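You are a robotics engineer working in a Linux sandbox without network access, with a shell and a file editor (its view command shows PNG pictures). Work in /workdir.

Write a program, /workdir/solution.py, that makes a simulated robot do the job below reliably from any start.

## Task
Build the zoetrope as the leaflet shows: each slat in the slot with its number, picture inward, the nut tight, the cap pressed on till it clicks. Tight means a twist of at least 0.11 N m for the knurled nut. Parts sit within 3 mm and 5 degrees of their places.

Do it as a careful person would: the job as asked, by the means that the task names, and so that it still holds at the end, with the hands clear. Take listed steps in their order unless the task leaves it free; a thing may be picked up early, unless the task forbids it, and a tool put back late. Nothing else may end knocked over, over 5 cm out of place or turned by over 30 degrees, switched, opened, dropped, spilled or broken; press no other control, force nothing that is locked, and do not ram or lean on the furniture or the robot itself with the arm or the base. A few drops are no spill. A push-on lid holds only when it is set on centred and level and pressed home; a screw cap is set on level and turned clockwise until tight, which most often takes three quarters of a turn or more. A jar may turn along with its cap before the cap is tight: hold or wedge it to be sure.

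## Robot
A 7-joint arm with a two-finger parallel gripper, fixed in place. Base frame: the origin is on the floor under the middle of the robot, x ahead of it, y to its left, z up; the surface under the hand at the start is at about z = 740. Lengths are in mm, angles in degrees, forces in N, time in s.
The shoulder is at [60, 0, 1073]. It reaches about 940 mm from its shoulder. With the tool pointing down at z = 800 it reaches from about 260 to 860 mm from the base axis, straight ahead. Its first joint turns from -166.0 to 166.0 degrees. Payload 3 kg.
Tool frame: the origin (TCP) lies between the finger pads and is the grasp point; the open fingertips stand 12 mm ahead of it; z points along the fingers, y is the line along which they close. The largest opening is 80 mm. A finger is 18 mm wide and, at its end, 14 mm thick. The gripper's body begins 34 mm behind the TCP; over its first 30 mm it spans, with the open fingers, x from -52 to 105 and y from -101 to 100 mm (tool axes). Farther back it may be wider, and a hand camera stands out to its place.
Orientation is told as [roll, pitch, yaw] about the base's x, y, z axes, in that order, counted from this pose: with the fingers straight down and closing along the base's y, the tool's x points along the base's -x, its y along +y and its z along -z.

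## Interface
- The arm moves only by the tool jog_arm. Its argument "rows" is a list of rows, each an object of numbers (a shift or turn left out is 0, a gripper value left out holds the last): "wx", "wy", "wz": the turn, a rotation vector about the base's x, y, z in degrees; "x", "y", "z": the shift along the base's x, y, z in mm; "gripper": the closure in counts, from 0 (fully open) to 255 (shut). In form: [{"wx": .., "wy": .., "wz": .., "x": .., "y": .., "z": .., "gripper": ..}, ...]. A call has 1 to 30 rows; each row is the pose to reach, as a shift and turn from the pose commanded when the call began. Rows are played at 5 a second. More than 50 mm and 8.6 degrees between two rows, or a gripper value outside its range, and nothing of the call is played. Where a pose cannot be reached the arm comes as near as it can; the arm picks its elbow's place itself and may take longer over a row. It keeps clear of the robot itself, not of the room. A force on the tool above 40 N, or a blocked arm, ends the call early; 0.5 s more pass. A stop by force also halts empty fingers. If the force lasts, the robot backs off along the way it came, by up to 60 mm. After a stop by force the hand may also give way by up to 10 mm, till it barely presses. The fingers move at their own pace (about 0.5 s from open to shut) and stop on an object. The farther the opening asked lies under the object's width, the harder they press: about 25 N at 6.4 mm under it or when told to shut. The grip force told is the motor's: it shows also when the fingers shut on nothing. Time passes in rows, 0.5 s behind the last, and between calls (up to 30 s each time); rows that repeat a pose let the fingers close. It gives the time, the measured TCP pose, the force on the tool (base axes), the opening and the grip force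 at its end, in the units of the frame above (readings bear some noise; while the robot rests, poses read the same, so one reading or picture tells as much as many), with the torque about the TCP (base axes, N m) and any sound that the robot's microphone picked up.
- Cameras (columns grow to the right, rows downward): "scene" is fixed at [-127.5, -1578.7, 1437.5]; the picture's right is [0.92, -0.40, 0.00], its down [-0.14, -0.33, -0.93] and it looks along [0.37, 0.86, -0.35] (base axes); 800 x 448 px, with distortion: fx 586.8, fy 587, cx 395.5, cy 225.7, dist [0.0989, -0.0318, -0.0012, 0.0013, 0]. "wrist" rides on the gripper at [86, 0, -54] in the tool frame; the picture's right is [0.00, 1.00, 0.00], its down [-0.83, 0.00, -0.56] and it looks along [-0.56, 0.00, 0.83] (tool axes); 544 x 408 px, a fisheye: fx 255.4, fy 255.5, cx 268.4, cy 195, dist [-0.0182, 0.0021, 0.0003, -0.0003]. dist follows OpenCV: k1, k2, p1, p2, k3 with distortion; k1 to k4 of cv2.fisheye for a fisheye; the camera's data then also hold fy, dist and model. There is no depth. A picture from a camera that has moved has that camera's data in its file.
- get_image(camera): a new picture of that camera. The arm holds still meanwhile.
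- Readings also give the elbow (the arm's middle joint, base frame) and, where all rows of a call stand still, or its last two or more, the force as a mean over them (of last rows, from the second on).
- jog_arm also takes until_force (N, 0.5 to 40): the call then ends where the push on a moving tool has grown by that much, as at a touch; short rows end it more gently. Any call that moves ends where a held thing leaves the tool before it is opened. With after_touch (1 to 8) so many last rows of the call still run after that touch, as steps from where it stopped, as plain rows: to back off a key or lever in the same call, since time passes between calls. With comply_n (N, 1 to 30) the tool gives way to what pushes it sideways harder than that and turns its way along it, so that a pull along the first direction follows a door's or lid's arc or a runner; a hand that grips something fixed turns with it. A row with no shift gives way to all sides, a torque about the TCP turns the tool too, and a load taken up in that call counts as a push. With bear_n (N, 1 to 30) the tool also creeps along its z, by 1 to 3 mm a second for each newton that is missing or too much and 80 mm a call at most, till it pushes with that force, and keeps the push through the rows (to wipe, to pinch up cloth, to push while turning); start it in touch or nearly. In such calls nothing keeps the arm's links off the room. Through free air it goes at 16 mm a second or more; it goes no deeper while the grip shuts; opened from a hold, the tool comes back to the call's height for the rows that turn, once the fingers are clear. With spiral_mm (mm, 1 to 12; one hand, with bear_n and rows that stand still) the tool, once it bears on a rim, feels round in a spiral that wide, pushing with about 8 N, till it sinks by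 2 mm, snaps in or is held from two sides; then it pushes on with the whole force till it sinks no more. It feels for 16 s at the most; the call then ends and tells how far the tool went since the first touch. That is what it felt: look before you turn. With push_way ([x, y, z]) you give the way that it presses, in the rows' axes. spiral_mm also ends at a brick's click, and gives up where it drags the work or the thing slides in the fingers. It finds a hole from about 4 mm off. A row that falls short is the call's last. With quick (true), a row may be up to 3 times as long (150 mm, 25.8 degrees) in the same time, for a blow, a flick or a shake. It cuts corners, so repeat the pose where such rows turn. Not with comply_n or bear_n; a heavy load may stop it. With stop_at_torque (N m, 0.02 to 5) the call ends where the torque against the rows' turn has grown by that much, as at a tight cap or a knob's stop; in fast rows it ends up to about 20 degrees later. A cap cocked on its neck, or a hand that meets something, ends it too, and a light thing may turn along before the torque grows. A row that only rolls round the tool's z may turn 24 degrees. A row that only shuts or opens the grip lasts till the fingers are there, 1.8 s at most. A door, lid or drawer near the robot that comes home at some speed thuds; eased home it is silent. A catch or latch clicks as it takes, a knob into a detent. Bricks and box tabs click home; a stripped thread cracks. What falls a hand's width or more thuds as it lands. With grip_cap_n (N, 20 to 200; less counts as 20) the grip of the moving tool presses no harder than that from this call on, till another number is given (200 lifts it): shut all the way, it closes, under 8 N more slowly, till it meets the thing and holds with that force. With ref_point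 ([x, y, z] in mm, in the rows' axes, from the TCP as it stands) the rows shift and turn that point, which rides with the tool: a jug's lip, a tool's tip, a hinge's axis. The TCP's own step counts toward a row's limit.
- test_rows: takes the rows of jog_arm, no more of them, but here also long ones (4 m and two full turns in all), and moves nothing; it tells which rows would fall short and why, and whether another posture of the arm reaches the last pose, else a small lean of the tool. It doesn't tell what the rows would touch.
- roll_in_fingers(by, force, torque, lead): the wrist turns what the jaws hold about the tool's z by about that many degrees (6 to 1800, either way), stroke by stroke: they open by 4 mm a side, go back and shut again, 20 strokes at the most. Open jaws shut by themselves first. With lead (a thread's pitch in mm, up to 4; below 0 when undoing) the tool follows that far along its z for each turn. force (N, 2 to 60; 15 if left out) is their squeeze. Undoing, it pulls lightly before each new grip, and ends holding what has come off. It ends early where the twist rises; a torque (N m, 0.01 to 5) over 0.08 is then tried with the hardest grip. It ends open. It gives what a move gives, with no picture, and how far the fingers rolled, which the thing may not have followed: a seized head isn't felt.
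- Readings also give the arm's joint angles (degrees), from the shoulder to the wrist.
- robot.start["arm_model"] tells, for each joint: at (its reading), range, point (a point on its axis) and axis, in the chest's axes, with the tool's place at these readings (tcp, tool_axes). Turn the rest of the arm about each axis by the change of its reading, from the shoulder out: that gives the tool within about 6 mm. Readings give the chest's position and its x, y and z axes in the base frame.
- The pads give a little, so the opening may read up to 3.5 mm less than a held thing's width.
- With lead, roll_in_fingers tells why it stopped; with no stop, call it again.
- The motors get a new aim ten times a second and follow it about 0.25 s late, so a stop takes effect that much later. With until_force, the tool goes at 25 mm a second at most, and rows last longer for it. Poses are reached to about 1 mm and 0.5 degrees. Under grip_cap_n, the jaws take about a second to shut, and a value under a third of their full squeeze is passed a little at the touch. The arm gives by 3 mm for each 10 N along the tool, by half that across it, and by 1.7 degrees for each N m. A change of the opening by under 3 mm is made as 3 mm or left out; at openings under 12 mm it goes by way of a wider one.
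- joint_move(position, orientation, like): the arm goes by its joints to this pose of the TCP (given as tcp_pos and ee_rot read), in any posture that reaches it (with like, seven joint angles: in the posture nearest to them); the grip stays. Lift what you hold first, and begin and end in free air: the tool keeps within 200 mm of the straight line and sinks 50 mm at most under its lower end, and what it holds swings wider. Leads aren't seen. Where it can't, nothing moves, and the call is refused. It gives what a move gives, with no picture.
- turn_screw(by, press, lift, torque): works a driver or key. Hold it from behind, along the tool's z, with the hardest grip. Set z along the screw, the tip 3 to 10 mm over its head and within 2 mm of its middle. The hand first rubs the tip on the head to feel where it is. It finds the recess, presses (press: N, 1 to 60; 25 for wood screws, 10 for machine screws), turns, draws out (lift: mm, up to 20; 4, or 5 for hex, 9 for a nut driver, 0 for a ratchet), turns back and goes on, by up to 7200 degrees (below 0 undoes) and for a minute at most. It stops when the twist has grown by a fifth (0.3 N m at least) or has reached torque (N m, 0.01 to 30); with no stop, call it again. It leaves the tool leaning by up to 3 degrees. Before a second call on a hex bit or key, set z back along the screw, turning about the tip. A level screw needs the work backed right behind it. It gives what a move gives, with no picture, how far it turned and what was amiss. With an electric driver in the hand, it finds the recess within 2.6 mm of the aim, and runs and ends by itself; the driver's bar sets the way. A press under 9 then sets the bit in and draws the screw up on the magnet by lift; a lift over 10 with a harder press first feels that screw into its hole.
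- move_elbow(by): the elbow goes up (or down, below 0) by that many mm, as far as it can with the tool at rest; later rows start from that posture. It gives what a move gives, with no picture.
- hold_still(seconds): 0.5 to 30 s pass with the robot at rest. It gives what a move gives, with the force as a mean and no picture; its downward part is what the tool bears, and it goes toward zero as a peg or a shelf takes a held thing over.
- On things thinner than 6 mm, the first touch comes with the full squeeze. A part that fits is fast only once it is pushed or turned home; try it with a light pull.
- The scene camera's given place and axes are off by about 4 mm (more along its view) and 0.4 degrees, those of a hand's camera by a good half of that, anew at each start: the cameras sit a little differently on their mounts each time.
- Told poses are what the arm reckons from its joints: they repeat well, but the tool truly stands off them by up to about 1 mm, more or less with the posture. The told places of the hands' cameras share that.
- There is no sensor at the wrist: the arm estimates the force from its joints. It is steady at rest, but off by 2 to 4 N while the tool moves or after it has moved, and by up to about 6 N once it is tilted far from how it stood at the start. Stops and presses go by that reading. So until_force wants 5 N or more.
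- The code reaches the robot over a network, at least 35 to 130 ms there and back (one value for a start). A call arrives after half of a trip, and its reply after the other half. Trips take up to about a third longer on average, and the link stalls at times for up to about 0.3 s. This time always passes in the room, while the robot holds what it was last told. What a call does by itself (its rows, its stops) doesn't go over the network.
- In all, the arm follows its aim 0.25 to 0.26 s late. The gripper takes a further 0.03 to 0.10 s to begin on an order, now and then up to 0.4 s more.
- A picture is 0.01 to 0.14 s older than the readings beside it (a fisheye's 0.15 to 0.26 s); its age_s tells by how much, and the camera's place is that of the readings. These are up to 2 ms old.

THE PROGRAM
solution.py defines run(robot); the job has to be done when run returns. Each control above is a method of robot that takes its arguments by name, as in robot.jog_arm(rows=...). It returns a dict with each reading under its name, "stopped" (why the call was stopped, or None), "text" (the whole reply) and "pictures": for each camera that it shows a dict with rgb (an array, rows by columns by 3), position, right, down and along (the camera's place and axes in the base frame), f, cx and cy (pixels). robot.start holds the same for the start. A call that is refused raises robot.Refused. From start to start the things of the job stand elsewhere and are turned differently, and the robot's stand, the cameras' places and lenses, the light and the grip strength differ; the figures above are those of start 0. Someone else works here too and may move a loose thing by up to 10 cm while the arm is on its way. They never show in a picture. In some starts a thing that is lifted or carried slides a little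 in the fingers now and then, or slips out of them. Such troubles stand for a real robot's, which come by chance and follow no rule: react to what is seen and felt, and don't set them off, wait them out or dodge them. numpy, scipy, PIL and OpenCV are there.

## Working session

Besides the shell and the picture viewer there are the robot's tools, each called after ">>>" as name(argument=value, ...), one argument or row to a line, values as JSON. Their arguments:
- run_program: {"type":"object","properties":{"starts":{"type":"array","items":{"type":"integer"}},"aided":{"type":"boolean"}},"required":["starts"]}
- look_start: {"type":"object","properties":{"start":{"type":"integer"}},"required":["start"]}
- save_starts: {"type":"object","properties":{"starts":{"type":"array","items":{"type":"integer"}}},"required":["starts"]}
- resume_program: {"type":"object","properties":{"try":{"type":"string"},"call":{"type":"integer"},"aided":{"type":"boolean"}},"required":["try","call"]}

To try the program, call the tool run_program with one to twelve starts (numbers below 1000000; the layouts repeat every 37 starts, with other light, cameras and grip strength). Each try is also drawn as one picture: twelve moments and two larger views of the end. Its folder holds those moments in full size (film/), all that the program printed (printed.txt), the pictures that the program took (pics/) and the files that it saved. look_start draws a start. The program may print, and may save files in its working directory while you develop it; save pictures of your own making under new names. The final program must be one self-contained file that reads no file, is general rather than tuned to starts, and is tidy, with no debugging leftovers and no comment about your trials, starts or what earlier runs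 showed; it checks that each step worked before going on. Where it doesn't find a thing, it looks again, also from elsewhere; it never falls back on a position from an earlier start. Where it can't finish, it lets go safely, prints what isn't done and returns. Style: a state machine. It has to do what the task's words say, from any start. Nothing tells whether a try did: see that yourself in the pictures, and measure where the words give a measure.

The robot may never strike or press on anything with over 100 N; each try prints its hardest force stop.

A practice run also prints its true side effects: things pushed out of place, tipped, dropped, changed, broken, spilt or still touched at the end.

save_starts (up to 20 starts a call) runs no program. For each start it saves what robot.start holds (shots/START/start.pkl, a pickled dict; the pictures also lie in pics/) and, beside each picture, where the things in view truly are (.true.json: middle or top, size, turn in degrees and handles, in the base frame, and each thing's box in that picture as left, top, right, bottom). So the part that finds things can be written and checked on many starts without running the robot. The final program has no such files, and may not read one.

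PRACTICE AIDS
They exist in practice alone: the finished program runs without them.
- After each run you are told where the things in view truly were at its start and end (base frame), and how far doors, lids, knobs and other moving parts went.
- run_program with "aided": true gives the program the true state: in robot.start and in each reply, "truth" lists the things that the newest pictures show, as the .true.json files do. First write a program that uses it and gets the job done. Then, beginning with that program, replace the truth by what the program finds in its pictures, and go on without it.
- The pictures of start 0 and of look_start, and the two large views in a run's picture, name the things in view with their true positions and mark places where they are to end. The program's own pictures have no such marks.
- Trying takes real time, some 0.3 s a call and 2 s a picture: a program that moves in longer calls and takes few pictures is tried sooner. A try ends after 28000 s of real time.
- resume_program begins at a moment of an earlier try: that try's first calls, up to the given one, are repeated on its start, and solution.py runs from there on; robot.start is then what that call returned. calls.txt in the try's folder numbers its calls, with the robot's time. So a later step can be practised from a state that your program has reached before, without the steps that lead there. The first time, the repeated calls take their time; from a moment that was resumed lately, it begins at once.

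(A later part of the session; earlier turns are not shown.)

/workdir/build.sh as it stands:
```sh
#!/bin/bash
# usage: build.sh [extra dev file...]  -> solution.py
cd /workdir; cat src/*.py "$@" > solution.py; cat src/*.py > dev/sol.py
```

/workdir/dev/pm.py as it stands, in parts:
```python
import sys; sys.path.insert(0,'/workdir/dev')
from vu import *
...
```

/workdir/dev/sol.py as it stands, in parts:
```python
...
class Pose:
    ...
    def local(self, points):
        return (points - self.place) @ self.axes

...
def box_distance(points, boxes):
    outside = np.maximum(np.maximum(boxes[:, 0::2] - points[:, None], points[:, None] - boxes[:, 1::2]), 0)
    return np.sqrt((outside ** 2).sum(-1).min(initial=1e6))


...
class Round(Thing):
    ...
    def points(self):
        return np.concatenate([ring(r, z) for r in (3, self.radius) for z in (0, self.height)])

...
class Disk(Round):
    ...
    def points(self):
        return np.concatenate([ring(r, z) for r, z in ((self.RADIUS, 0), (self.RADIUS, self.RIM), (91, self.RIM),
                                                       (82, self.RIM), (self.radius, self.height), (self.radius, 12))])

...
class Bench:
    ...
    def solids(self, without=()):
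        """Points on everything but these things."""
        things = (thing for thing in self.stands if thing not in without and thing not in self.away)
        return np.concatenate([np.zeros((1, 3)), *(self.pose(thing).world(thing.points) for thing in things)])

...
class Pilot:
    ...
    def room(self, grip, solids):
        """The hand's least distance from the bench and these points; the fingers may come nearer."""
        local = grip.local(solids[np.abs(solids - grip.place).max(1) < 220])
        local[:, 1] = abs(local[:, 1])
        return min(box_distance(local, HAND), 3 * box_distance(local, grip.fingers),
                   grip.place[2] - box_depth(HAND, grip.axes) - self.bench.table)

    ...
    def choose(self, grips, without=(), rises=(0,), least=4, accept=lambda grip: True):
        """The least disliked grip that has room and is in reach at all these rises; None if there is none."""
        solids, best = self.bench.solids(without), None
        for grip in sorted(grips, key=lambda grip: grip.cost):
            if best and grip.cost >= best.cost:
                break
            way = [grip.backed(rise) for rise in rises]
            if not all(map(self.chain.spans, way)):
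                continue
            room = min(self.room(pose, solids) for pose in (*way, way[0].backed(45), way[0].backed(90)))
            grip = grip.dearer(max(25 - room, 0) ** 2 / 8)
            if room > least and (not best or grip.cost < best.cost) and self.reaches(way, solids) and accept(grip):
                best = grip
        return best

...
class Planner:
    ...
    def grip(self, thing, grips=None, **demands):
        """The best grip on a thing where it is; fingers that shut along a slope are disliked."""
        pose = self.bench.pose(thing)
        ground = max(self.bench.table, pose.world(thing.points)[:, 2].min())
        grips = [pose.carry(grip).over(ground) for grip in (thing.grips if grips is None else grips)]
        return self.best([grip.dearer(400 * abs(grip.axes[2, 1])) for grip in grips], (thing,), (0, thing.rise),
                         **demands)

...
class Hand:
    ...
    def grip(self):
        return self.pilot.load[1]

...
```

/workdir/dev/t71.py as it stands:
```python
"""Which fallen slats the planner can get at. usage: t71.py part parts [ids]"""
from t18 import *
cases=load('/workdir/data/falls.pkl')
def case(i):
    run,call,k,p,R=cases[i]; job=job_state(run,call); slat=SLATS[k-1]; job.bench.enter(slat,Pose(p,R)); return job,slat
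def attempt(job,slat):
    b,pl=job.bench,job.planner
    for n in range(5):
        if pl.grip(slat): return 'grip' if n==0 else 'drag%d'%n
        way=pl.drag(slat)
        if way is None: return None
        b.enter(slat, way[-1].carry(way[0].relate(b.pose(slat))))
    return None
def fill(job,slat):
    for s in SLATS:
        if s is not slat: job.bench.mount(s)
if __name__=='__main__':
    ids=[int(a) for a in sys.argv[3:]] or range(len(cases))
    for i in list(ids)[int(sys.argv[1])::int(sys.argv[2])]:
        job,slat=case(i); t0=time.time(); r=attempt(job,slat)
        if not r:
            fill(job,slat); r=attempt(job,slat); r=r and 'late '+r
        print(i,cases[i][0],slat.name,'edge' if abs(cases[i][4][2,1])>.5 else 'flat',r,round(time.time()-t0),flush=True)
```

```bash
cd /workdir; cat src/90_job.py
```

```text
# ---------------------------------------------------------------- the job

class State(Enum):
    SURVEY = auto()
    CHOOSE = auto()
    FETCH = auto()
    SET_DOWN = auto()
    DRAG = auto()
    MAKE_ROOM = auto()
    SHIFT_RACK = auto()
    THREAD = auto()
    TIGHTEN = auto()
    UNSCREW = auto()
    PRESS = auto()
    SEAT_SLAT = auto()
    TURN_DRUM = auto()
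    STRAIGHTEN = auto()
    SEAT_HOOP = auto()
    INSPECT = auto()
    RECOVER = auto()
    SEARCH = auto()
    POSTPONE = auto()
    GIVE_UP = auto()
    DONE = auto()


class Job:
    """The state machine: each state is the method of its name, which returns the next state."""
    PATIENCE, ROUNDS = 80, 20

    def __init__(self, robot):
        self.arm, self.bench = Arm(robot), Bench()
        self.pilot, self.planner = Pilot(self.arm, self.bench), Planner(self.arm, self.bench)
        self.scout, self.hand = Scout(self.arm, self.bench, self.pilot), Hand(self.arm, self.bench, self.pilot)
        self.thing = None
        self.lost_at = None
        self.trouble = "it takes too many steps"
        self.slats_upright = False
        self.asides = {}
        self.counts = Counter()
        self.dragged = {rack: np.zeros(3) for rack in RACKS}

    def run(self, state=State.SURVEY):
        while state is not State.DONE:
            if self.count("steps", self.bench.next) > self.PATIENCE:
                state = State.GIVE_UP
            state = self.step(state)

    def step(self, state):
        try:
            return getattr(self, state.name.lower())()
        except Lost as trouble:
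            self.trouble, self.thing, self.lost_at = trouble, trouble.thing, None
            return State.SEARCH
        except (Setback, ValueError) as trouble:
            self.trouble = trouble
            return State.RECOVER
        except GiveUp as trouble:
            self.trouble = trouble
            return State.POSTPONE

    def count(self, *key):
        """How often this has come up, this time included."""
        self.counts[key] += 1
        return self.counts[key]

    def survey(self):
        self.scout.survey(17 * (self.count("survey") % 3 - 1))
        return State.CHOOSE

    def choose(self):
        """Goes on with the next thing, or first sees to one that the drum would be in the way of."""
        bench, self.thing = self.bench, self.hand.thing or self.bench.next
        if not len(bench.free_spots):
            return State.SURVEY
        if self.hand.thing:
            return self.placing()
        if self.thing is None:
            return State.INSPECT
        if self.thing is CAP and bench.knows(CAP) and bench.holder(CAP):
            return State.PRESS
        if self.thing is HOOP and not self.slats_upright and bench.knows(HOOP) and not bench.lies_askew(HOOP):
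            return State.STRAIGHTEN
        return self.look_ahead() or State.FETCH

    def look_ahead(self):
        """The state that sees to a later thing which is out of place or would get hard to take, if there is one."""
        bench, planner = self.bench, self.planner
        ahead = SLATS[self.thing.number:] if self.thing in SLATS else (COLLAR, NUT, CAP) if self.thing is DISK else ()
        for later in ahead:
            if not bench.knows(later) or later in (*bench.done, *bench.postponed) or self.counts["ahead", later] > 2:
                continue
            if later in STACK:
                state = not planner.is_handy(later) and State.FETCH
            elif self.thing is SLATS[0]:
                state = not planner.is_handy(later) and State.SHIFT_RACK
            else:
                state = (bench.lies_askew(later) or planner.gets_cramped(later)) and State.FETCH
            if state:
                self.thing = later
                self.count("ahead", later)
                return state
        return None

    def placing(self):
        """The state that puts down what is held."""
        if self.thing in SLATS:
            return State.SEAT_SLAT
        if self.thing is not self.bench.next or not self.hand.grip.true:
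            return State.SET_DOWN
        if self.thing is HOOP:
            return State.SEAT_HOOP if self.slats_upright else State.SET_DOWN
        return State.THREAD

    # Taking things up and putting them aside

    def fetch(self):
        bench, planner, thing = self.bench, self.planner, self.thing
        if not bench.knows(thing) or (bench.lies_askew(thing) and thing not in self.scout.just_found):
            raise Lost(thing)
        grip = planner.direct_grip(thing) if thing in SLATS else planner.grip(thing)
        if grip is None and thing in SLATS:
            can_turn = thing is bench.next and bench.slats_in(DISK) and not bench.lies_askew(thing)
            if can_turn and planner.true_grip(thing) and self.count("turn", thing) < 3:
                return State.TURN_DRUM
            grip = planner.passing_grip(thing) or planner.grip(thing)
        if grip is None:
            return State.DRAG if bench.lies_askew(thing) else State.SHIFT_RACK
        if thing in SLATS and not grip.true:
            self.scout.check_spindle(*self.scout.look_over(bench.place(DISK), 230, (90,)))
        pose, grip = self.look_before_taking(thing, grip)
        if pose is None:
            return State.FETCH
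        self.scout.just_found.clear()
        if bench.holder(thing) is FOOT:
            self.hand.take(thing, pose, grip)
            return State.TIGHTEN if self.count("tighten") % 3 else State.UNSCREW
        self.hand.take(thing, pose, replace(grip, true=False) if thing in STACK and pose.tilt > 1 else grip)
        self.hand.draw_out()
        if not bench.holder(thing):
            self.hand.clear_drum()
        return self.placing()

    def look_before_taking(self, thing, grip):
        """Measures a thing from close by and hovers over the grip; tells its pose and the grip, unless it has moved."""
        arm, bench, scout = self.arm, self.bench, self.scout
        planned, holder = bench.pose(thing), bench.holder(thing)
        if holder in RACKS:
            pose = scout.check_slat(thing, scout.face_slat(thing, grip))
        else:
            self.pilot.travel(grip.backed(min(thing.rise, 80)))
            if holder:
                scout.check_spindle(arm.look())
            elif not bench.lies_askew(thing):
                scout.check(thing, arm.look())
            pose = bench.pose(thing)
        if apart(bench.place(thing), planned.place) > 5 or angle_between(pose.axes, planned.axes) > 4:
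            return None, None
        grip = pose.carry(planned.relate(grip))
        if holder in RACKS:
            self.pilot.travel(grip.backed(30))
        return pose, grip

    def set_down(self):
        """Puts what is held on the bench, where it can be taken with a better grip."""
        arm, bench, hand, thing = self.arm, self.bench, self.hand, self.thing
        down = self.planner.free_spot(thing, hand.grip)
        if down is None:
            raise GiveUp(f"there is no free place for the {thing.name}")
        self.pilot.travel(down.backed(30))
        hand.check_hold()
        arm.feel(down.backed(0.5), 8, step=4)
        pose = hand.pose
        hand.release(hand.grip.width + 5, 24, rows=6)
        hand.release(down.opening, 21, rows=1)
        stands = thing not in SLATS and min(pose.tilt, 180 if thing in (NUT, CAP) else 180 - pose.tilt) < 40
        standing = upright(at(pose.world(thing.middle), bench.table), pose.facing * (thing is DISK))
        bench.enter(thing, standing if stands else pose)
        return State.CHOOSE

    def drag(self):
        """Slides a thing under the fingertips out of a place where it cannot be gripped."""
        arm, bench, thing = self.arm, self.bench, self.thing
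        way = self.planner.drag(thing)
        if way is None:
            return State.MAKE_ROOM
        self.pilot.travel(way[0].raised(25))
        self.scout.just_found.clear()
        if arm.feel(way[0].raised(-8), 7):
            for step in way[1:]:
                arm.wipe(step, 8)
            bench.enter(thing, way[-1].carry(way[0].relate(bench.pose(thing))))
        arm.lift(25, step=8)
        return State.CHOOSE

    def make_room(self):
        """Has a slat or the hoop put elsewhere for now, to let the hand get at a thing."""
        bench, thing = self.bench, self.thing
        other = self.planner.in_the_way(thing) if self.count("room", thing) < 12 else None
        if other is None:
            raise GiveUp(f"there is no way to take hold of the {thing.name}")
        bench.postponed.discard(thing)
        self.thing, bench.urgent = other, thing if thing in SLATS else None
        return State.FETCH

    def shift_rack(self):
        """Drags a rack a little by one of its slats, to make room for the hand."""
        arm, bench = self.arm, self.bench
        shift = self.planner.rack_shift(self.thing, self.dragged)
        if shift is None:
            self.counts["ahead", self.thing] = 3
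            return State.DRAG if self.thing is bench.next else State.CHOOSE
        by, slat, grip = shift
        rack = bench.holder(slat)
        pose, grip = self.look_before_taking(slat, grip)
        if pose:
            self.hand.close_on(grip)
            arm.feel(grip.shifted(by), 18, step=2.5)
            moved = at(arm.tool.place - grip.place, 0)
            self.dragged[rack] += moved
            bench.enter(rack, bench.pose(rack).shifted(0.93 * moved))
            self.hand.release(9, 30, rows=5)
        return State.CHOOSE

    # The parts on the spindle

    def thread(self):
        arm, bench, hand, part = self.arm, self.bench, self.hand, self.thing
        hover = self.planner.over_spindle(part, hand.grip)
        if hover is None:
            return State.SET_DOWN
        self.pilot.travel(hover)
        view = arm.look()
        hand.check_hold()
        if part is not DISK:
            self.scout.check_spindle(view)
        tip = upright(bench.pose(FOOT).world(Foot.SPINDLE * UP), hand.pose.facing)
        if apart(tip.place, hand.pose.place) > 6:
            return State.THREAD
        arm.heard = ""
        if part is CAP:
            hand.feel_in(tip, 12, 5, 8, HOLE_SEARCH)
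            hand.release(2 * CAP.radius + 14, 30)
            bench.put(CAP, FOOT, HOMES[CAP][1].raised(1))
            return State.PRESS
        if part is NUT:
            hand.feel_in(tip, 24, 9, 8, HOLE_SEARCH)
            return State.TIGHTEN
        hand.feel_in(tip, 14, 9, 10, HOLE_SEARCH)
        shoulder = upright(at(hand.pose.place, bench.table + Foot.SHOULDER), tip.facing)
        depth = min(shoulder.place[2] - bench.home(part).place[2] - 1.5, hand.grip.place[2] + 7)
        hand.feel_in(shoulder, depth, depth / 2, 10, SHOULDER_SEARCH)
        return self.leave_on_spindle()

    def leave_on_spindle(self):
        """Lets go of the part and draws the hand clear; a loose one has to show at its place."""
        arm, bench, part = self.arm, self.bench, self.thing
        bench.mount(part)
        if part is DISK:
            bench.enter(DISK, upright(bench.place(DISK), self.hand.pose.facing))
        self.hand.release(2 * part.radius + 14, bench.table + Foot.SPINDLE + 45 - arm.aim.place[2], step=15)
        view = arm.look()
        with suppress(Lost):
            self.scout.check_spindle(view)
        if part.slides and not self.scout.is_home(part, [view]):
            bench.lose(part)
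            raise Lost(part)
        return State.CHOOSE

    def tighten(self):
        """Runs the nut down, and then feels that it takes well over the twist that counts as tight."""
        arm, bench = self.arm, self.bench
        highest = bench.home(NUT).place[2] + NUT.grip + 6
        self.pilot.load = None
        self.hand.unwind(-135)
        for _ in range(5):
            stopped = arm.call("roll_in_fingers", by=720, force=15, torque=0.16, lead=1.0)["stopped"]
            self.hand.unwind(-135)
            arm.line(Pose(at(bench.place(FOOT), min(arm.aim.place[2], highest)), tool_axes(arm.aim.facing + 180)),
                     step=3)
            if stopped and "no room" not in stopped:
                break
        arm.fingers(0)
        if abs(arm.gap - 2 * NUT.radius) > 5:
            raise Setback("the nut is not on the spindle")
        bench.put(NUT, FOOT, upright((arm.aim.place[2] - NUT.grip - bench.table) * UP))
        print(f"The nut is tight: it takes a twist of {self.hand.wring(0.17):.2f} N m.")
        return self.leave_on_spindle()

    def unscrew(self):
        """Takes off a nut that does not get tight, to look at it on the bench."""
        arm = self.arm
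        load, self.pilot.load = self.pilot.load, None
        for _ in range(4):
            self.hand.unwind(45)
            if arm.call("roll_in_fingers", by=-720, force=25, lead=-1.0)["stopped"]:
                break
        arm.fingers(0)
        if arm.feel(arm.aim.raised(24), 10):
            raise Setback("the nut does not come off")
        self.pilot.load = load
        return State.SET_DOWN

    def press(self):
        """Presses on the cap with the shut fingers, a little harder with each step, till it clicks."""
        arm, top = self.arm, self.bench.home(CAP).world(CAP.height * UP)
        poke = self.planner.best((Grip.poke(top, yaw) for yaw in YAWS), (FOOT, *STACK), (0, 20))
        if poke is None:
            raise GiveUp("the cap is out of reach")
        self.pilot.travel(poke.raised(20))
        self.scout.check_spindle(arm.look())
        poke = replace(poke, place=at(self.bench.place(FOOT), poke.place[2]))
        arm.line(poke.raised(12), rest=1)
        if not arm.feel(poke.raised(-4), 8):
            raise Lost(CAP)
        step = min(1.5 * self.count("press"), 4.5)
        for _ in range(int(24 / step)):
            if arm.heard_click or not arm.play(arm.rows_to(arm.aim.raised(-step), rest=2)):
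                break
        arm.line(poke.raised(5), step=8)
        if not arm.heard_click:
            raise Setback("the cap does not click")
        print("The cap has clicked.")
        return self.leave_on_spindle()

    # The slats

    def seat_slat(self):
        """Stands the slat that is held in its slot or, with a grip that does not fit there, in another for now."""
        arm, bench, hand, slat = self.arm, self.bench, self.hand, self.thing
        stand = self.planner.free_slot(slat, hand.grip)
        if stand and not hand.grip.true:
            self.scout.measure_held(0, least=3.5)
            stand = self.planner.free_slot(slat, hand.grip)
        if stand is None:
            return State.SET_DOWN
        holder, slot = stand
        depth, true_grip = holder.RIM - holder.FLOOR, hand.grip.true
        for high in (True, False):
            over = bench.pose(holder).carry(slot).raised(depth + 16).carry(hand.grip)
            self.pilot.travel(high and self.pilot.aloft(over) or over)
            view = arm.look()
            hand.check_hold()
            with nullcontext() if high else suppress(Lost):
                if holder is DISK and true_grip:
                    self.scout.check_spindle(view)
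        mouth = bench.pose(holder).carry(slot).raised(depth)
        smooth = hand.feel_in(mouth, depth - 3, 4, 7, SLOT_SEARCH if true_grip else CROSS_SEARCH)
        if not arm.reply["stopped"]:
            arm.lift(-2.5, step=1, rest=3)
        hand.release_slat()
        bench.put(slat, holder, slot)
        self.slats_upright = False
        if not (smooth and true_grip):
            self.measure_leans()
        return State.CHOOSE

    def turn_drum(self):
        """Turns the drum so that the next slots come within reach."""
        turns = np.array([by for by in range(-165, 166, 15) if by])
        gains = self.planner.easy_slats(self.bench.pose(DISK).facing + turns) - abs(turns) / 200
        self.turn_by([turns[i] for i in np.argsort(-gains) if gains[i] > 0])
        return State.CHOOSE

    def turn_by(self, turns):
        """Makes the first of these turns that it can, by a slat that stands in the drum."""
        arm, bench = self.arm, self.bench
        way = self.planner.drum_turn(turns)
        if way is None:
            raise Setback("the drum cannot be turned as it has to be")
        by, slat, grip = way
        pose, grip = self.look_before_taking(slat, grip)
        if pose:
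            drum = bench.pose(DISK)
            self.hand.close_on(grip)
            angles = np.r_[np.linspace(0, by, int(abs(by) / 3) + 2), by, by]
            arm.follow([drum.spun(angle).carry(drum.relate(grip)) for angle in angles])
            bench.enter(DISK, drum.spun(by))
            self.hand.release(8.5, 50, rows=8, step=6)
            self.scout.check_spindle(arm.look())

    def measure_leans(self):
        """How far each seated slat leans outward, and the views that tell it; one that is amiss is looked for."""
        bench = self.bench
        views = self.scout.look_over(bench.place(DISK), 260, (-90, 90), aside=0)
        if not self.scout.find(DISK, views, bench.place(DISK), 20):
            raise Lost(DISK)
        homes = {slat: bench.home(slat) for slat in bench.done if slat in SLATS}
        if not all(abs(slat_lean(views, home)) < 6 for home in homes.values()):
            views += self.scout.look_over(bench.place(DISK), 260, (0, 180), aside=0)
        leans = {slat: slat_lean(views, home) for slat, home in homes.items()}
        for slat, lean in leans.items():
            if not abs(lean) < 6 and self.count("unseen", slat) < 3:
                bench.lose(slat)
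                raise Lost(slat)
        return leans, views

    def straighten(self):
        """Pinches the tops of slats that lean, since the hoop only goes over upright ones.

        Where a pinch has left a slat leaning, the next one is set a little to the other side.
        """
        leans, _ = self.measure_leans()
        fussy = self.count("straighten") < self.ROUNDS
        crooked = [slat for slat, lean in leans.items() if lean > 2 or (fussy and lean < -2)]
        for slat in crooked:
            aside = np.clip(self.asides[slat] + 0.5 * np.sign(leans[slat]), -1.5, 1.5) if slat in self.asides else 0
            pose = self.bench.pose(slat).carry(upright(aside * FRONT))
            grip = self.planner.best(map(pose.carry, slat.pinches), (slat,), (0, 30))
            if grip is None:
                self.turn_by((90, -90, 60, -60))
                break
            self.pilot.travel(grip.backed(25))
            self.arm.line(grip, step=10, rest=1)
            self.hand.release(grip.width, 12, rows=8, step=4)
            self.asides[slat] = aside
        self.slats_upright = not crooked
        return State.CHOOSE

    # The hoop

    def seat_hoop(self):
        arm, bench, hand = self.arm, self.bench, self.hand
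        grips = (upright(bench.home(HOOP).place + 24 * UP, yaw).carry(hand.grip) for yaw in YAWS)
        hover = self.planner.best((replace(grip, cost=abs(apart(grip.place, arm.chain.shoulder) - 540) / 20)
                                   for grip in grips), SLATS, (0, -24))
        if hover is None:
            return State.SET_DOWN
        self.pilot.travel(hover)
        for gap in (19, 15):
            view = arm.look()
            hand.check_hold()
            self.scout.check_drum(view)
            self.scout.measure_hoop(view)
            hand.bring(upright(bench.home(HOOP).place + gap * UP, hand.pose.facing), step=3, swing=1, rest=2)
        arm.lift(2 - gap, step=1.5, rest=2)
        hand.release(24, 40, rows=5)
        bench.mount(HOOP)
        return State.CHOOSE

    def inspect(self):
        """Sees that the hoop sits at its place over upright slats; if not, it has to come off again.

        The first few times, it asks for a good margin.
        """
        leans, views = self.measure_leans()
        bench, home = self.bench, self.bench.home(HOOP)
        most_off, most_lean = (1.8, 2.2) if self.count("inspect") < 4 else (2.7, 2.9)
        fit = fit_outline(views, HOOP.outline, home.raised(2), TILTING, 7)
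        off, lean = np.linalg.norm(fit.pose.place - home.place), np.nanmax(np.abs([0, *leans.values()]))
        seated = fit.share() > 0.4 and off < most_off and fit.pose.tilt < 1.6
        if not seated or (lean > most_lean and self.counts["straighten",] < self.ROUNDS):
            self.slats_upright = False
            bench.lose(HOOP)
            raise Lost(HOOP)
        print(f"Built: the hoop is {off:.1f} mm from its place, and the slats lean by up to {lean:.1f} degrees.")
        return State.DONE

    # When something has gone wrong

    def recover(self):
        """Backs off after a setback.

        What is still held is tried again, and then set down for a new grip; what has left the fingers is looked for.
        """
        arm, hand = self.arm, self.hand
        arm.settle(1.5)
        holds, self.lost_at = hand.holds(), arm.tool.place
        self.scout.just_found.clear()
        if not holds:
            arm.fingers(arm.gap + 14)
        if abs(arm.joints[2]) > 20:
            with suppress(Setback):
                arm.call("move_elbow", by=100)
        if arm.aim.place[2] < self.pilot.clear_height(arm.aim):
            arm.play(arm.rows_to(arm.aim.backed(24), step=8))
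        if holds:
            self.thing, tries = hand.thing, self.count("held", hand.thing)
            if tries % (4 if hand.thing in SLATS else 2) == 0:
                return State.SET_DOWN
            if hand.thing in SLATS and hand.grip.true:
                self.scout.measure_held(90 * (tries % 4 - 1))
        elif hand.thing:
            self.thing, self.pilot.load = hand.thing, None
            return State.SEARCH
        return State.CHOOSE

    def search(self):
        self.scout.search(self.thing, self.lost_at)
        return State.CHOOSE

    def postpone(self):
        """Leaves a slat that cannot be had till the others are out of its way."""
        bench = self.bench
        if self.thing not in SLATS or self.hand.thing:
            return State.GIVE_UP
        bench.postponed.add(self.thing)
        return State.GIVE_UP if bench.next in (*bench.postponed, HOOP) else State.CHOOSE

    def give_up(self):
        """Puts down what is held, draws the hand clear, and tells what is left."""
        arm, bench, hand = self.arm, self.bench, self.hand
        with suppress(Setback, GiveUp, ValueError):
            if hand.holds():
                self.thing = hand.thing
                self.set_down()
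        with suppress(Setback):
            if hand.holds():
                arm.feel(arm.aim.raised(bench.table - arm.aim.place[2]), 8, step=4)
            hand.release(arm.gap + 14, max(0, bench.table + 260 - arm.aim.place[2]))
        left = [thing.name for thing in bench.left] or ["the last check"]
        print(f"Stopped, as {self.trouble}. Not done:", ", ".join(left))
        return State.DONE


def run(robot):
    Job(robot).run()
```

```bash
cd /workdir; cat src/70_bench.py src/85_hand.py; cat dev/t75.py dev/t76.py dev/y6.py dev/rec.py
```

```text
# ---------------------------------------------------------------- what is known of the bench

class Bench:
    """Where everything was seen last: each thing's holder, if it has one, and its pose on that.

    Things that have been taken up or have gone missing since are away.
    """

    def __init__(self):
        self.table = 740.0
        self.wood = np.zeros(3)
        self.free_spots = np.zeros((0, 3))
        self.stands = {}
        self.away = set()
        self.done = []
        self.postponed = set()
        self.urgent = None

    @property
    def left(self):
        """The things that are not in their places yet, in the leaflet's order.

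        A slat for which others make room comes before them, and a postponed one after them.
        """
        things = (thing for thing in ORDER if thing not in self.done)
        return sorted(things, key=lambda thing: (thing is HOOP, thing in self.postponed, thing is not self.urgent))

    @property
    def next(self):
        return next(iter(self.left), None)

    def knows(self, thing):
        return thing in self.stands and thing not in self.away

    def holder(self, thing):
        return self.stands[thing][0]

    def pose(self, thing):
        holder, pose = self.stands[thing]
        return self.pose(holder).carry(pose) if holder else pose

    def place(self, thing):
        return self.pose(thing).place

    def home(self, thing):
        holder, pose = HOMES[thing]
        return self.pose(holder).carry(pose)

    def slats_in(self, holder):
        return [slat for slat in SLATS if self.knows(slat) and self.holder(slat) is holder]

    def filled(self, holder):
        return [self.stands[slat][1] for slat in self.slats_in(holder)]

    def free_slots(self, holder):
        """The empty slots of a holder, each either way round."""
        taken = self.filled(holder)
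        free = (slot for slot in holder.slots if all(apart(slot.place, other.place) > 9 for other in taken))
        return [way for slot in free for way in (slot, slot.spun(180))]

    def ground(self, point):
        """The spot under a point, on the bench or on the disk's floor."""
        floor = self.pose(DISK).world(Disk.FLOOR * UP)
        on_disk = self.knows(DISK) and apart(point, floor) < Disk.SLOTS and point[2] > floor[2]
        return at(point, floor[2] if on_disk else self.table)

    def lies_askew(self, thing):
        """Whether a thing is neither in a holder nor standing on the bench as it did at first."""
        holder, pose = self.stands[thing]
        return not holder and (thing in SLATS or pose.tilt > 1 or pose.place[2] > self.table + 1)

    def in_drum(self, thing):
        """Whether this is a slat that has fallen onto the disk."""
        return (thing in SLATS and self.knows(thing) and self.lies_askew(thing)
                and self.ground(self.pose(thing).world(thing.middle))[2] > self.table)

    def put(self, thing, holder, pose):
        self.stands[thing] = holder, pose
        self.away.discard(thing)
        if HOMES.get(thing) == (holder, pose) and thing not in self.done:
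            self.done.append(thing)

    def mount(self, thing):
        self.put(thing, *HOMES[thing])

    def lose(self, thing):
        self.away.add(thing)
        self.done = [other for other in self.done if other is not thing]

    def enter(self, thing, pose):
        """Notes where a thing was seen; the disk on its spindle also tells where the foot is."""
        if thing is DISK and DISK in self.done:
            self.put(FOOT, None, upright(at(pose.place, self.table)))
            self.put(DISK, FOOT, HOMES[DISK][1].spun(pose.facing))
        else:
            self.put(thing, None, pose)

    def enter_fallen(self, thing, pose):
        """Notes a thing that may lie in any way; one that is all but in a slot, on the spindle or flat is set right."""
        self.lose(thing)
        middle, lowest = pose.world(thing.middle), pose.world(thing.points)[:, 2].min()
        for holder in (DISK, *RACKS) if thing in SLATS else ():
            for slot in self.free_slots(holder):
                stand = self.pose(holder).carry(slot)
                if np.linalg.norm(stand.world(thing.middle) - middle) < 6 and angle_between(stand.axes, pose.axes) < 7:
                    return self.put(thing, holder, slot)
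        if thing in (NUT, CAP) and apart(middle, self.place(FOOT)) < 4 and pose.tilt < 15:
            return self.put(thing, FOOT, upright((pose.place[2] - self.table) * UP))
        for up in (turn(rest)[2] for rest in thing.rests):
            if lowest < self.table + 3 and pose.axes[2] @ up > np.cos(np.radians(4)):
                error = Rotation.align_vectors(UP, pose.axes @ up)[0].as_matrix()
                pose = thing.lying(at(middle, self.table), error @ pose.axes)
        return self.put(thing, None, pose)

    def imagined(self, thing, pose):
        """The bench as it would be with a thing at another pose."""
        other = copy(self)
        other.stands, other.away, other.done = dict(self.stands), set(self.away), list(self.done)
        other.enter(thing, pose)
        return other

    def before(self, thing):
        """The bench as it will be when this thing's turn has come."""
        later = self.imagined(FOOT, self.pose(FOOT))
        for earlier in ORDER[:ORDER.index(thing)]:
            if earlier not in (*self.done, *self.postponed):
                later.mount(earlier)
        return later

    def solids(self, without=()):
        """Points on everything but these things."""
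        things = (thing for thing in self.stands if thing not in without and thing not in self.away)
        return np.concatenate([np.zeros((1, 3)), *(self.pose(thing).world(thing.points) for thing in things)])

    def tallest(self):
        """The height of the highest thing but the leaflet."""
        return max(self.table + Foot.SPINDLE, self.solids((LEAFLET,))[:, 2].max())

    def clearances(self):
        """How far each free spot is from all things, and from where the drum will be."""
        taken = np.r_[self.solids(), self.home(DISK).world(DISK.points)]
        return cKDTree(taken[:, :2]).query(self.free_spots[:, :2])[0]

    def hindrance(self, spots):
        """How much something at these spots would be in the way of getting at fallen things."""
        fallen = (self.pose(thing).world(thing.middle) for thing in ORDER
                  if self.knows(thing) and self.lies_askew(thing))
        return sum(np.maximum(400 - np.linalg.norm(spots - middle, axis=-1), 0) for middle in fallen)

    def way_out(self, points):
        """The shift that takes these points out from under the drum, so that they can go straight up."""
        points = points - self.place(DISK)
        if DISK not in self.done or points[:, 2].min() > 0:
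            return np.zeros(3)
        outward = unit(at(points.mean(0), 0))
        return outward * max(0, Disk.RADIUS + 16 - (points @ outward).min())

    def mark_extent(self):
        """Notes the spots among the kit, where there is surely bench to set something down on."""
        hull = cv2.convexHull(self.solids()[1:, :2].astype(np.float32))
        spots = level_grid(self.place(FOOT), self.table, 700, 20).reshape(-1, 3)
        self.free_spots = spots[[cv2.pointPolygonTest(hull, (x, y), True) > 35 for x, y, _ in spots]]


# ---------------------------------------------------------------- holding and letting go

# Where to try again, along the thing's x and y, when it lands on a rim. The second try is sure to land on it.
HOLE_SEARCH = [(0, 0), (4.5, 0), (1.3, 0), (-1.3, 0), (0, 1.3), (0, -1.3), (2.6, 0), (-2.6, 0)]
SLOT_SEARCH = [(0, 0), (-4.5, 0), (0, 1.8), (0, -1.8), (1.5, 0), (-1.5, 0)]
# The same for a slat that is held by its edges, which is centred along the slot but may have swung across it.
CROSS_SEARCH = [(0, 0), (-3.3, 0), (1.1, 0), (-1.1, 0), (2.2, 0), (-2.2, 0), (3.3, 0), (0, 1.5), (0, -1.5)]
# The same for a part that is on the spindle's thin tip already and lands on the shoulder below.
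SHOULDER_SEARCH = [(0, 0), (0.8, 0), (-0.8, 0), (0, 0.8), (0, -0.8), (1.1, 1.1), (-1.1, -1.1), (1.1, -1.1), (-1.1, 1.1)]


class Hand:
    """Takes hold of things, feels them into their holes, and lets them go."""

    def __init__(self, arm, bench, pilot):
        self.arm, self.bench, self.pilot = arm, bench, pilot

    @property
    def thing(self):
        return self.pilot.load and self.pilot.load[0]

    @property
    def grip(self):
        return self.pilot.load[1]

    @property
    def pose(self):
        """The pose that is commanded for the thing in the hand."""
        return self.grip.holding(self.arm.aim)

    def holds(self):
        return bool(self.pilot.load) and self.arm.gap > self.grip.width - max(2.5, self.grip.width / 6)

    def check_hold(self):
        if not self.holds():
            raise Setback("the fingers hold nothing")

    def reach_for(self, grip):
        """Goes down to a grip from above it, feeling for anything in the way; the last few mm may be given up."""
        arm = self.arm
        arm.line(grip.backed(max(20, arm.aim.place[2] - grip.place[2])), grip.opening)
        if arm.feel(grip, 12, step=5):
            short = arm.tool.place[2] - grip.place[2]
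            if short > 4:
                raise Setback("the fingers met something on their way down")
            grip = grip.backed(max(0, short) + 1)
        arm.line(grip, rest=1)

    def close_on(self, grip):
        self.reach_for(grip)
        self.arm.fingers(0)
        if not -max(2.5, grip.width / 6) < self.arm.gap - grip.width < 2.5:
            raise Setback(f"the fingers shut to {self.arm.gap:.1f} mm instead of {grip.width:.1f} mm")

    def take(self, thing, pose, grip):
        self.bench.lose(thing)
        self.close_on(grip)
        miss = grip.local(self.arm.tool.place) * [1, 0, 1]
        self.pilot.load = thing, pose.relate(replace(grip, place=grip.world(miss)))

    def draw_out(self):
        self.arm.line(self.arm.aim.backed(24), step=8)
        self.check_hold()

    def clear_drum(self):
        """Slides what is held out from under the drum, if the hand has room for that."""
        shift = self.bench.way_out(self.pose.world(self.thing.points))
        out = replace(self.pose.carry(self.grip).shifted(shift), opening=self.grip.width)
        if shift.any() and self.pilot.choose([out], least=1):
            self.arm.line(out, step=8)

    def bring(self, pose, **pace):
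        """Moves what is held straight to a pose."""
        self.arm.line(pose.carry(self.grip), **pace)

    def sink(self, mouth, depth, force):
        """Lowers what is held through a pose; tells how far below that it gets, up to a depth."""
        self.bring(mouth.raised(self.pose.place[2] - mouth.place[2]), step=3, swing=2, rest=2)
        met = self.arm.feel(mouth.raised(-depth).carry(self.grip), force)
        self.check_hold()
        return mouth.place[2] - self.grip.holding(self.arm.tool).place[2] if met else depth

    def feel_in(self, mouth, depth, enough, force, shifts):
        """Lowers what is held into a slot or onto the spindle; tells whether it went to this depth at the first go.

        Where it lands on the rim, it tries a little to the sides. A thing that has slid down in the fingers lands
        early each time, so a try also counts as in, or is made again, where it sinks by enough more than another.
        """
        tries, sinks = [mouth.shifted(mouth.axes @ [*shift, 0]) for shift in shifts], {}
        while tries:
            over = tries.pop(0)
            sinks[over] = self.sink(over, depth, force)
            if sinks[over] > min(0, *sinks.values()) + enough:
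                return list(sinks.values()) == [depth]
            self.arm.lift(15, step=5)
            best = max(sinks, key=sinks.get)
            if sinks[best] > sinks[over] + enough:
                tries.insert(0, best)
        raise Setback(f"the {self.thing.name} does not go in")

    def unwind(self, angle):
        """Turns the open fingers round the nut till the last joint stands at an angle that leaves room for strokes."""
        arm, by = self.arm, self.arm.joints[6] - angle
        if abs(by) > 30:
            arm.fingers(2 * NUT.radius + 14)
            for _ in range(2):
                arm.line(arm.aim.spun(by / 2), swing=8)

    def wring(self, twist):
        """Turns the nut on, a little with each grip, till that takes more than such a twist; tells the twist it took.

        The twist is told by how the reading drops as the fingers open, since the reading itself drifts.
        """
        arm = self.arm
        for _ in range(8):
            arm.fingers(0)
            arm.line(arm.aim.spun(-8), swing=2.5, rest=2)
            arm.settle()
            strained = arm.moment[2]
            arm.fingers(2 * NUT.radius + 14)
            arm.settle()
            if strained - arm.moment[2] > twist:
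                return strained - arm.moment[2]
        raise Setback("the nut is not tight")

    def release(self, opening, rise, rows=3, step=8.0):
        self.arm.fingers(opening, rows)
        self.pilot.load = None
        self.arm.line(self.arm.aim.backed(rise), step=step)

    def release_slat(self):
        """Opens just enough to let go, so that the fingers keep the slat upright while it settles."""
        self.release(self.grip.width + 3.5, 24, rows=8, step=6)


"""Plays make-room on the planner alone."""
from t74 import *
for i in map(int,sys.argv[1:]):
    job,slat=get(i); b,pl=job.bench,job.planner; t0=time.time(); row=[i]
    for _ in range(14):
        if pl.grip(slat): row.append('GRIP'); break
        way=pl.drag(slat)
        if way: b.enter(slat, way[-1].carry(way[0].relate(b.pose(slat)))); row.append('drag%d'%len(way)); continue
        other=pl.in_the_way(slat)
        if not other: row.append('STUCK'); break
        b.postponed.discard(slat); b.urgent=slat; pose=b.pose(other)
        g=pl.grip(other) if other is HOOP else pl.passing_grip(other)
        if not g: row.append('no grip on '+other.name); break
        job.arm.aim=g; g=pose.relate(g); b.lose(other)
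        if other is HOOP:
            down=pl.free_spot(HOOP,g)
            if not down: row.append('no spot'); break
            b.enter(HOOP,upright(at(g.holding(down).place,b.table)))
        else: b.put(other,*pl.free_slot(other,g))
        row.append('%s->%.0f'%(other.name,apart(b.place(other),b.place(slat))))
    print(*row,round(time.time()-t0),flush=True)
from t74 import *
import cProfile,pstats
job,slat=get(int(sys.argv[1])); job.bench.away.update(s for s in (*SLATS,HOOP) if s is not slat and apart(job.bench.place(s),job.bench.place(slat))<140)
cProfile.run('w=job.planner.drag(slat)','/tmp/prof'); print(w and len(w)); pstats.Stats('/tmp/prof').sort_stats('cumtime').print_stats(16)


def run(robot):
    """Dev: the whole job with deliberate drops."""
    Rec.skip, Rec.budget = True, 2200
    job = fresh(robot); arm = job.arm
    rng = np.random.default_rng(int(abs(robot.start['tcp_pos'][0] * 70 + robot.start['tcp_pos'][1] * 30)) + 1)
    doomed = {STACK[rng.integers(6)], *(SLATS[i] for i in rng.choice(12, 3, replace=False))}
    travel = Pilot.travel
    def dropping(self, goal):
        if self.load and self.load[0] in doomed:
            thing, grip = self.load; doomed.discard(thing)
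            up, stops, down = self._route(goal)
            if rng.random() < 0.5:
                arm.follow(up[1:max(2, int(len(up) * rng.uniform(0.3, 1)) + 1)])
            else:
                arm.follow(up[1:]); q = stops[0] + (stops[1] - stops[0]) * rng.uniform(0.1, 0.8)
                arm.swing_to(self.chain.forward(q)[0], q)
            arm.fingers(grip.width + 12); arm.fingers(0)
            raise Setback('DROPPED %s at %s' % (thing.name, arm.tool.place.round()))
        return travel(self, goal)
    Pilot.travel = dropping
    guarded(job.run)


# ---- dev only
import pickle, time, traceback, builtins, os
np.set_printoptions(precision=1, suppress=True, linewidth=220)
_log = open('log.txt', 'a')
def print(*a, **k):
    builtins.print(*a, **k, file=_log, flush=True)
class Rec:
    count = 0; truth = []; calls = 0; own = 0; budget = 1500; job = None; skip = False
class OutOfBudget(BaseException): pass
class Proxy:
    """Counts calls, logs stops and sounds."""
    def __init__(self, robot): self._r = robot; self.start = robot.start; self.Refused = robot.Refused
    def __getattr__(self, name):
        def call(**k):
            Rec.calls += 1; Rec.own += 1
            if Rec.own > Rec.budget: raise OutOfBudget()
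            try: o = getattr(self._r, name)(**k)
            except self._r.Refused as e:
                print('   ! refused', Rec.calls, name, str(e)[:200], {a: np.round(b).tolist() for a, b in k.items() if a != 'rows'}); raise
            text = o.get('text', '')
            heard = [l for l in text.split('\n') if 'heard' in l]
            if heard or (o.get('stopped') and ('until_force' not in k or 'left' in o['stopped'] or 'limit' in o['stopped'])) or 'hold nothing' in text or 'out of reach' in text:
                print('   !', Rec.calls, name, 't=%.0f' % o['t'], o['tcp_pos'], o['finger_gap'], (o.get('stopped') or '')[:150], [h[-80:] for h in heard], o['wrist_force'][2], 'reach' * ('out of reach' in text))
            return o
        return call
THINGS = (*ORDER, FOOT, LEAFLET, *RACKS)
def key(t): return None if t is None else THINGS.index(t)
def unkey(k): return None if k is None else THINGS[k]
def pack(b):
    return dict(table=b.table, wood=b.wood, free_spots=b.free_spots, away=[key(t) for t in b.away], done=[key(t) for t in b.done], postponed=[key(t) for t in b.postponed],
                stands={key(t): (key(h), h.slots.index(p) if h and p in h.slots else (p.place, p.axes)) for t, (h, p) in b.stands.items()})
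def unpack(b, d):
    b.table, b.wood, b.free_spots = d['table'], d['wood'], d['free_spots']
    b.away, b.done = {unkey(k) for k in d['away']}, [unkey(k) for k in d['done']]
    b.postponed = {unkey(k) for k in d.get('postponed', [])}
    b.stands = {unkey(t): (unkey(h), unkey(h).slots[p] if isinstance(p, int) else Pose(*p)) for t, (h, p) in d['stands'].items()}
def _rec_look(self):
    self.settle()
    o = self.robot.get_image(camera="wrist")
    Rec.truth = o.get('truth', [])
    pic = o['pictures']['wrist']; job = Rec.job; load = job.pilot.load
    pickle.dump(dict(pic=pic, p=self.tool.place, R=self.tool.axes, gap=self.gap, errors=self.errors, truth=Rec.truth, bench=pack(job.bench), call=Rec.calls,
                     load=load and (key(load[0]), load[1].__dict__)), open('p%03d.pkl' % Rec.count, 'wb'))
    Rec.count += 1
    if load and Rec.truth:
        thing, grip = load; pose = grip.holding(self.tool); mid = pose.world(thing.box[0, 5] / 2 * UP)
        t = min(tr(thing.name.split()[0]), key=lambda t: np.linalg.norm(t['centre'] - mid), default=None)
        if t:
            off = (t['centre'] - mid) @ self.tool.axes
            if abs(off).max() > 4.5 or t.get('tilt', 0) > 2: print('   HAND', thing.name, 'p', Rec.count - 1, 'off', off, 'tilt', t.get('tilt'), 'gap', self.gap)
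    return View(Shot(pic, self.tool, self.gap), self.errors)
Arm.look = _rec_look
def tr(name):
    return [t for t in Rec.truth if name in t['name']]
def dump_state(job):
    load = job.pilot.load
    pickle.dump(dict(bench=pack(job.bench), errors=job.arm.errors, thing=key(job.thing), load=load and (key(load[0]), load[1].__dict__), lost_at=job.lost_at,
                     aim=(job.arm.aim.place, job.arm.aim.axes), dragged=[job.dragged[r] for r in RACKS], upright=job.slats_upright), open('state_%04d.pkl' % Rec.calls, 'wb'))
def resume(robot, run, call):
    d = pickle.load(open('/workdir/runs/%s/state_%04d.pkl' % (run, call), 'rb'))
    first = pickle.load(open('/workdir/runs/%s/start.pkl' % run, 'rb'))
    p = Proxy(robot); p.start = {**first, **{k: v for k, v in robot.start.items() if k != 'arm_model'}}
    job = Rec.job = Job(p); unpack(job.bench, d['bench']); job.arm.errors = d['errors']; job.thing = unkey(d['thing']); job.lost_at = d['lost_at']
    job.pilot.load = d['load'] and (unkey(d['load'][0]), Grip(**d['load'][1])); job.arm.aim = Pose(*d['aim']); job.dragged = dict(zip(RACKS, d['dragged'])); job.slats_upright = d.get('upright', False)
    Rec.calls = call; pickle.dump(first, open('start.pkl', 'wb'))
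    return job
def fresh(robot):
    pickle.dump({k: v for k, v in robot.start.items() if k not in ('pictures', 'truth')}, open('start.pkl', 'wb'))
    Rec.job = Job(Proxy(robot))
    return Rec.job
_step = Job.step
def step(self, state):
    dump_state(self)
    if state in (State.RECOVER, State.SEARCH, State.GIVE_UP, State.POSTPONE): print('  TROUBLE', self.trouble)
    if state is not State.CHOOSE: print('%s %s t=%.0f p=%d c=%d' % (state.name, self.thing and self.thing.name, self.arm.reply['t'], Rec.count, Rec.calls))
    t0 = time.process_time()
    r = _step(self, state)
    if time.process_time() - t0 > 6: print('   slow', state.name, round(time.process_time() - t0))
    return r
Job.step = step
_sink = Hand.sink
def sink(self, mouth, depth, force):
    r = _sink(self, mouth, depth, force)
    if r != depth: print('   sink %.1f of %.1f' % (r, depth), mouth.place, self.arm.reply['wrist_force'])
    return r
Hand.sink = sink
_ml = Job.measure_leans
def ml(self):
    r = _ml(self); print('   leans', np.array(list(r[0].values())), 'p', Rec.count)
    if HOOP in self.bench.done:
        fit = fit_outline(r[1], HOOP.outline, self.bench.home(HOOP).raised(2), TILTING, 7)
        print('   hoop', fit.pose.place - self.bench.home(HOOP).place, 'tilt %.1f share %.2f' % (fit.pose.tilt, fit.share()))
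    return r
Job.measure_leans = ml
_take = Hand.take
def take(self, thing, pose, grip):
    if grip.axes[2, 2] > -0.999 or grip.cost > 15: print('   grip', thing.name, 'tilt %.0f cost %.0f w %.0f' % (180 - grip.tilt, grip.cost, grip.width), grip.true)
    return _take(self, thing, pose, grip)
Hand.take = take
def versus(thing, pose):
    mid = pose.world(thing.middle); t = min(tr(thing.name.split()[0]), key=lambda t: np.linalg.norm(t['centre'] - mid), default=None)
    return '%s tilt %.0f' % (mid.round(), pose.tilt) + (' true tilt %s err %s' % (t.get('tilt'), (mid - t['centre']).round()) if t else '')
_best = Hunt.best
def best(self, guesses, seeds, *a):
    r = _best(self, guesses, seeds, *a); print('   hunt p%d' % Rec.count, ' '.join('%.2f' % v[0] for v in r), versus(self.thing, r[0][1])); return r
Hunt.best = best
_ef = Bench.enter_fallen
def ef(self, thing, pose):
    _ef(self, thing, pose); print('   FOUND', thing.name, self.holder(thing) and self.holder(thing).name, versus(thing, self.pose(thing)))
Bench.enter_fallen = ef
_mh = Scout.measure_held
def mh(self, *a_, **k):
    thing, a = self.pilot.load; _mh(self, *a_, **k); b = self.pilot.load[1]; tool = self.arm.tool
    print('   held', (b.holding(tool).place - a.holding(tool).place) @ tool.axes, 'turn %.1f' % angle_between(a.axes, b.axes), versus(thing, b.holding(tool)))
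Scout.measure_held = mh
_gu = Job.give_up
def gu(self):
    # dev: go on past a slat that is lost, to see more of the job
    if Rec.skip and self.thing in SLATS and self.thing not in self.bench.done and not self.hand.thing and self.count('skip') < 4:
        print('   SKIP', self.thing.name, [(t['centre'], t['yaw'], t['tilt']) for t in tr('slat') if t.get('tilt', 0) > 5])
        self.bench.done.append(self.thing); self.bench.away.add(self.thing); return State.CHOOSE
    return _gu(self)
Job.give_up = gu
def guarded(f):
    try: f()
    except OutOfBudget: print('OUT OF BUDGET')
    except Exception: print(traceback.format_exc())
    print('END calls', Rec.calls, 'done', len(Rec.job.bench.done))
def run(robot):
    guarded(fresh(robot).run)
_wr = Hand.wring
def wr(self, twist):
    seen = []; _settle = self.arm.settle
    def settle(*a): _settle(*a); seen.append(round(float(self.arm.moment[2]), 2))
    self.arm.settle = settle
    try: r = _wr(self, twist)
    finally: del self.arm.settle
    print('   twist', r, seen, 'grip', self.arm.reply['grasp_force']); return r
Hand.wring = wr
_cf = Hunt.confirm
def cf(self, guess):
    r = _cf(self, guess); print('   confirm %.2f' % r[0], versus(self.thing, r[1])); return r
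Hunt.confirm = cf
_fs = Planner.free_spot
def fs(self, thing, grip):
    r = _fs(self, thing, grip)
    if r: print('   down at', r.place.round(), 'tool tilt %.0f thing tilt %.0f' % (180 - r.tilt, grip.holding(r).tilt))
    return r
Planner.free_spot = fs
```

```bash
cd /workdir; grep -n "box_distance\|\.room(" src/*.py; cat > /tmp/e.py <<'EOF'
import sys
sys.path.insert(0,'/workdir/dev'); from ed import *
sub('10_head', '''    outside = np.maximum(np.maximum(boxes[:, 0::2] - points[:, None], points[:, None] - boxes[:, 1::2]), 0)
    return np.sqrt((outside ** 2).sum(-1).min(initial=1e6))
''', '''    columns = np.ascontiguousarray(points.T)
    outside = columns - np.clip(columns, boxes[:, 0::2, None], boxes[:, 1::2, None])
    return np.sqrt((outside * outside).sum(1).min(initial=1e6))
''')
EOF
python /tmp/e.py; cat dev/t74.py; cat dev/t73.py
```

```text
src/10_head.py:151:def box_distance(points, boxes):
src/75_pilot.py:17:        return min(box_distance(local, HAND), 3 * box_distance(local, grip.fingers),
src/75_pilot.py:47:            room = min(self.room(pose, solids) for pose in (*way, way[0].backed(45), way[0].backed(90)))
src/75_pilot.py:84:            room = min(self.room(Grip(tool.place, tool.axes), solids), self.link_room(joints, solids))
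src/75_pilot.py:87:                room = min(room, box_distance(grip.holding(tool).local(solids), thing.box))
from t73 import *
from t66 import CASES
def get(i):
    if i<2000: 
        job,slat=getcase(i)
    else:
        run,call,n=CASES[i-2000]; calls=sorted(int(f[-8:-4]) for f in glob.glob('/workdir/runs/%s/state_*'%run)); call=min(calls,key=lambda c:abs(c-call))
        job=job_state(run,call); slat=SLATS[n-1]; job.bench.away.discard(slat)
    fill(job,slat); return job,slat
if __name__=='__main__':
  for i in map(int,sys.argv[1:]):
    job,slat=get(i); b=job.bench; t0=time.time(); row=[i,attempt(job,slat)]
    if not row[-1]:
        job,slat=get(i); b=job.bench; b.away.update(s for s in (*SLATS,HOOP) if s is not slat)
        row+=['bare: ways',[len(w) for w in islice(job.planner.slides(slat),0,24,8)],attempt(job,slat)]
    print(*row,round(time.time()-t0),flush=True)
from t71 import *
def pokes_of(job,thing,spots,leans):
    pose=job.bench.pose(thing); points=pose.world(thing.points)
    tops=[at(s,points[np.hypot(*(points-s).T[:2])<15,2].max()) for s in pose.world(spots)]
    return sum(bool(job.planner.pilot.choose([Grip.poke(t,y,l)],(thing,),(0,30))) for t,y,l in product(tops,YAWS,leans))
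def c1005():
    import re
    m=re.search(r'^FETCH slat 3 t=\d+ p=\d+ c=(\d+)', open('/workdir/runs/069_start228/log.txt').read(), re.M)
    job=job_state('069_start228',int(m.group(1))); b=job.bench; b.postponed=set()
    b.enter(DISK,upright(b.place(DISK),-49)); b.mount(SLATS[0]); b.mount(SLATS[1])
    b.enter(SLATS[2],SLATS[2].lying(np.array([550,312,b.table]),turn(-81*UP)@turn(90*SIDE)))
    return job,SLATS[2]
def getcase(i): return c1005() if i==1005 else case(i)
if __name__=='__main__':
  for i in map(int,sys.argv[1:]):
    job,slat=getcase(i); fill(job,slat); b=job.bench; row=[i]
    old=slat.middle*[[1],[.4],[1.6]]; new=lattice(0,[-15,0,15],[6,48,90])
    for empty in (False,True):
        if empty: b.away.update(s for s in SLATS if s is not slat)
        ways=list(islice(job.planner.slides(slat),0,24,3))
        row+=['| EMPTY' if empty else 'FULL','grip',bool(job.planner.grip(slat)),'pokes',pokes_of(job,slat,old,(0,15,-15,30,-30,45)),pokes_of(job,slat,new,(0,15,-15,30,-30,45)),'ways',[len(w) for w in ways][:3]]
    row+=[attempt(job,slat)]
    print(*row,flush=True)
```

```bash
cd /workdir; cat > /tmp/e.py <<'EOF'
import sys
sys.path.insert(0,'/workdir/dev'); from ed import *
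sub('10_head', '''    columns = np.ascontiguousarray(points.T)
    outside = columns - np.clip(columns, boxes[:, 0::2, None], boxes[:, 1::2, None])
    return np.sqrt((outside * outside).sum(1).min(initial=1e6))
''', '''    """The least distance of points from boxes, or 30 mm if that is less."""
    columns, lows, highs = np.ascontiguousarray(points.T), boxes[:, 0::2, None], boxes[:, 1::2, None]
    near = columns.compress(((columns > lows.min(0) - 30) & (columns < highs.max(0) + 30)).all(0), axis=1)
    return np.sqrt(((near - np.clip(near, lows, highs)) ** 2).sum(1).min(initial=900))
''')
sub('75_pilot', '''        local = grip.local(solids[np.abs(solids - grip.place).max(1) < 220])
''', '''        local = grip.local(solids)
''')
sub('75_pilot', '''            if not all(map(self.chain.spans, way)):
''', '''            if not all(map(self.chain.spans, way)) or self.room(way[0], solids) <= least:
''')
EOF
python /tmp/e.py; ./build.sh dev/rec.py; cd dev; OMP_NUM_THREADS=1 timeout 500 python t76.py 1005 | head -40
```

```text
None
Tue Dec 29 14:55:50 2026    /tmp/prof

         499250 function calls (480987 primitive calls) in 0.886 seconds

   Ordered by: cumulative time
   List reduced from 210 to 16 due to restriction <16>

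   ncalls  tottime  percall  cumtime  percall filename:lineno(function)
        1    0.000    0.000    0.896    0.896 {built-in method builtins.exec}
        1    0.000    0.000    0.895    0.895 <string>:1(<module>)
        1    0.003    0.003    0.895    0.895 <string>:2138(drag)
     1296    0.007    0.000    0.784    0.001 <string>:1513(choose)
     1297    0.022    0.000    0.308    0.000 <string>:1441(solids)
     1400    0.011    0.000    0.305    0.000 <string>:1488(room)
    20752    0.021    0.000    0.286    0.000 <string>:1444(<genexpr>)
     2800    0.069    0.000    0.205    0.000 <string>:151(box_distance)
    39260    0.151    0.000    0.151    0.000 <string>:110(world)
37618/19459    0.016    0.000    0.142    0.000 <string>:1349(pose)
    18477    0.031    0.000    0.129    0.000 <string>:116(carry)
     1297    0.004    0.000    0.080    0.000 <string>:2147(<genexpr>)
       10    0.000    0.000    0.077    0.008 <string>:1506(reaches)
     2644    0.011    0.000    0.062    0.000 <string>:130(backed)
```

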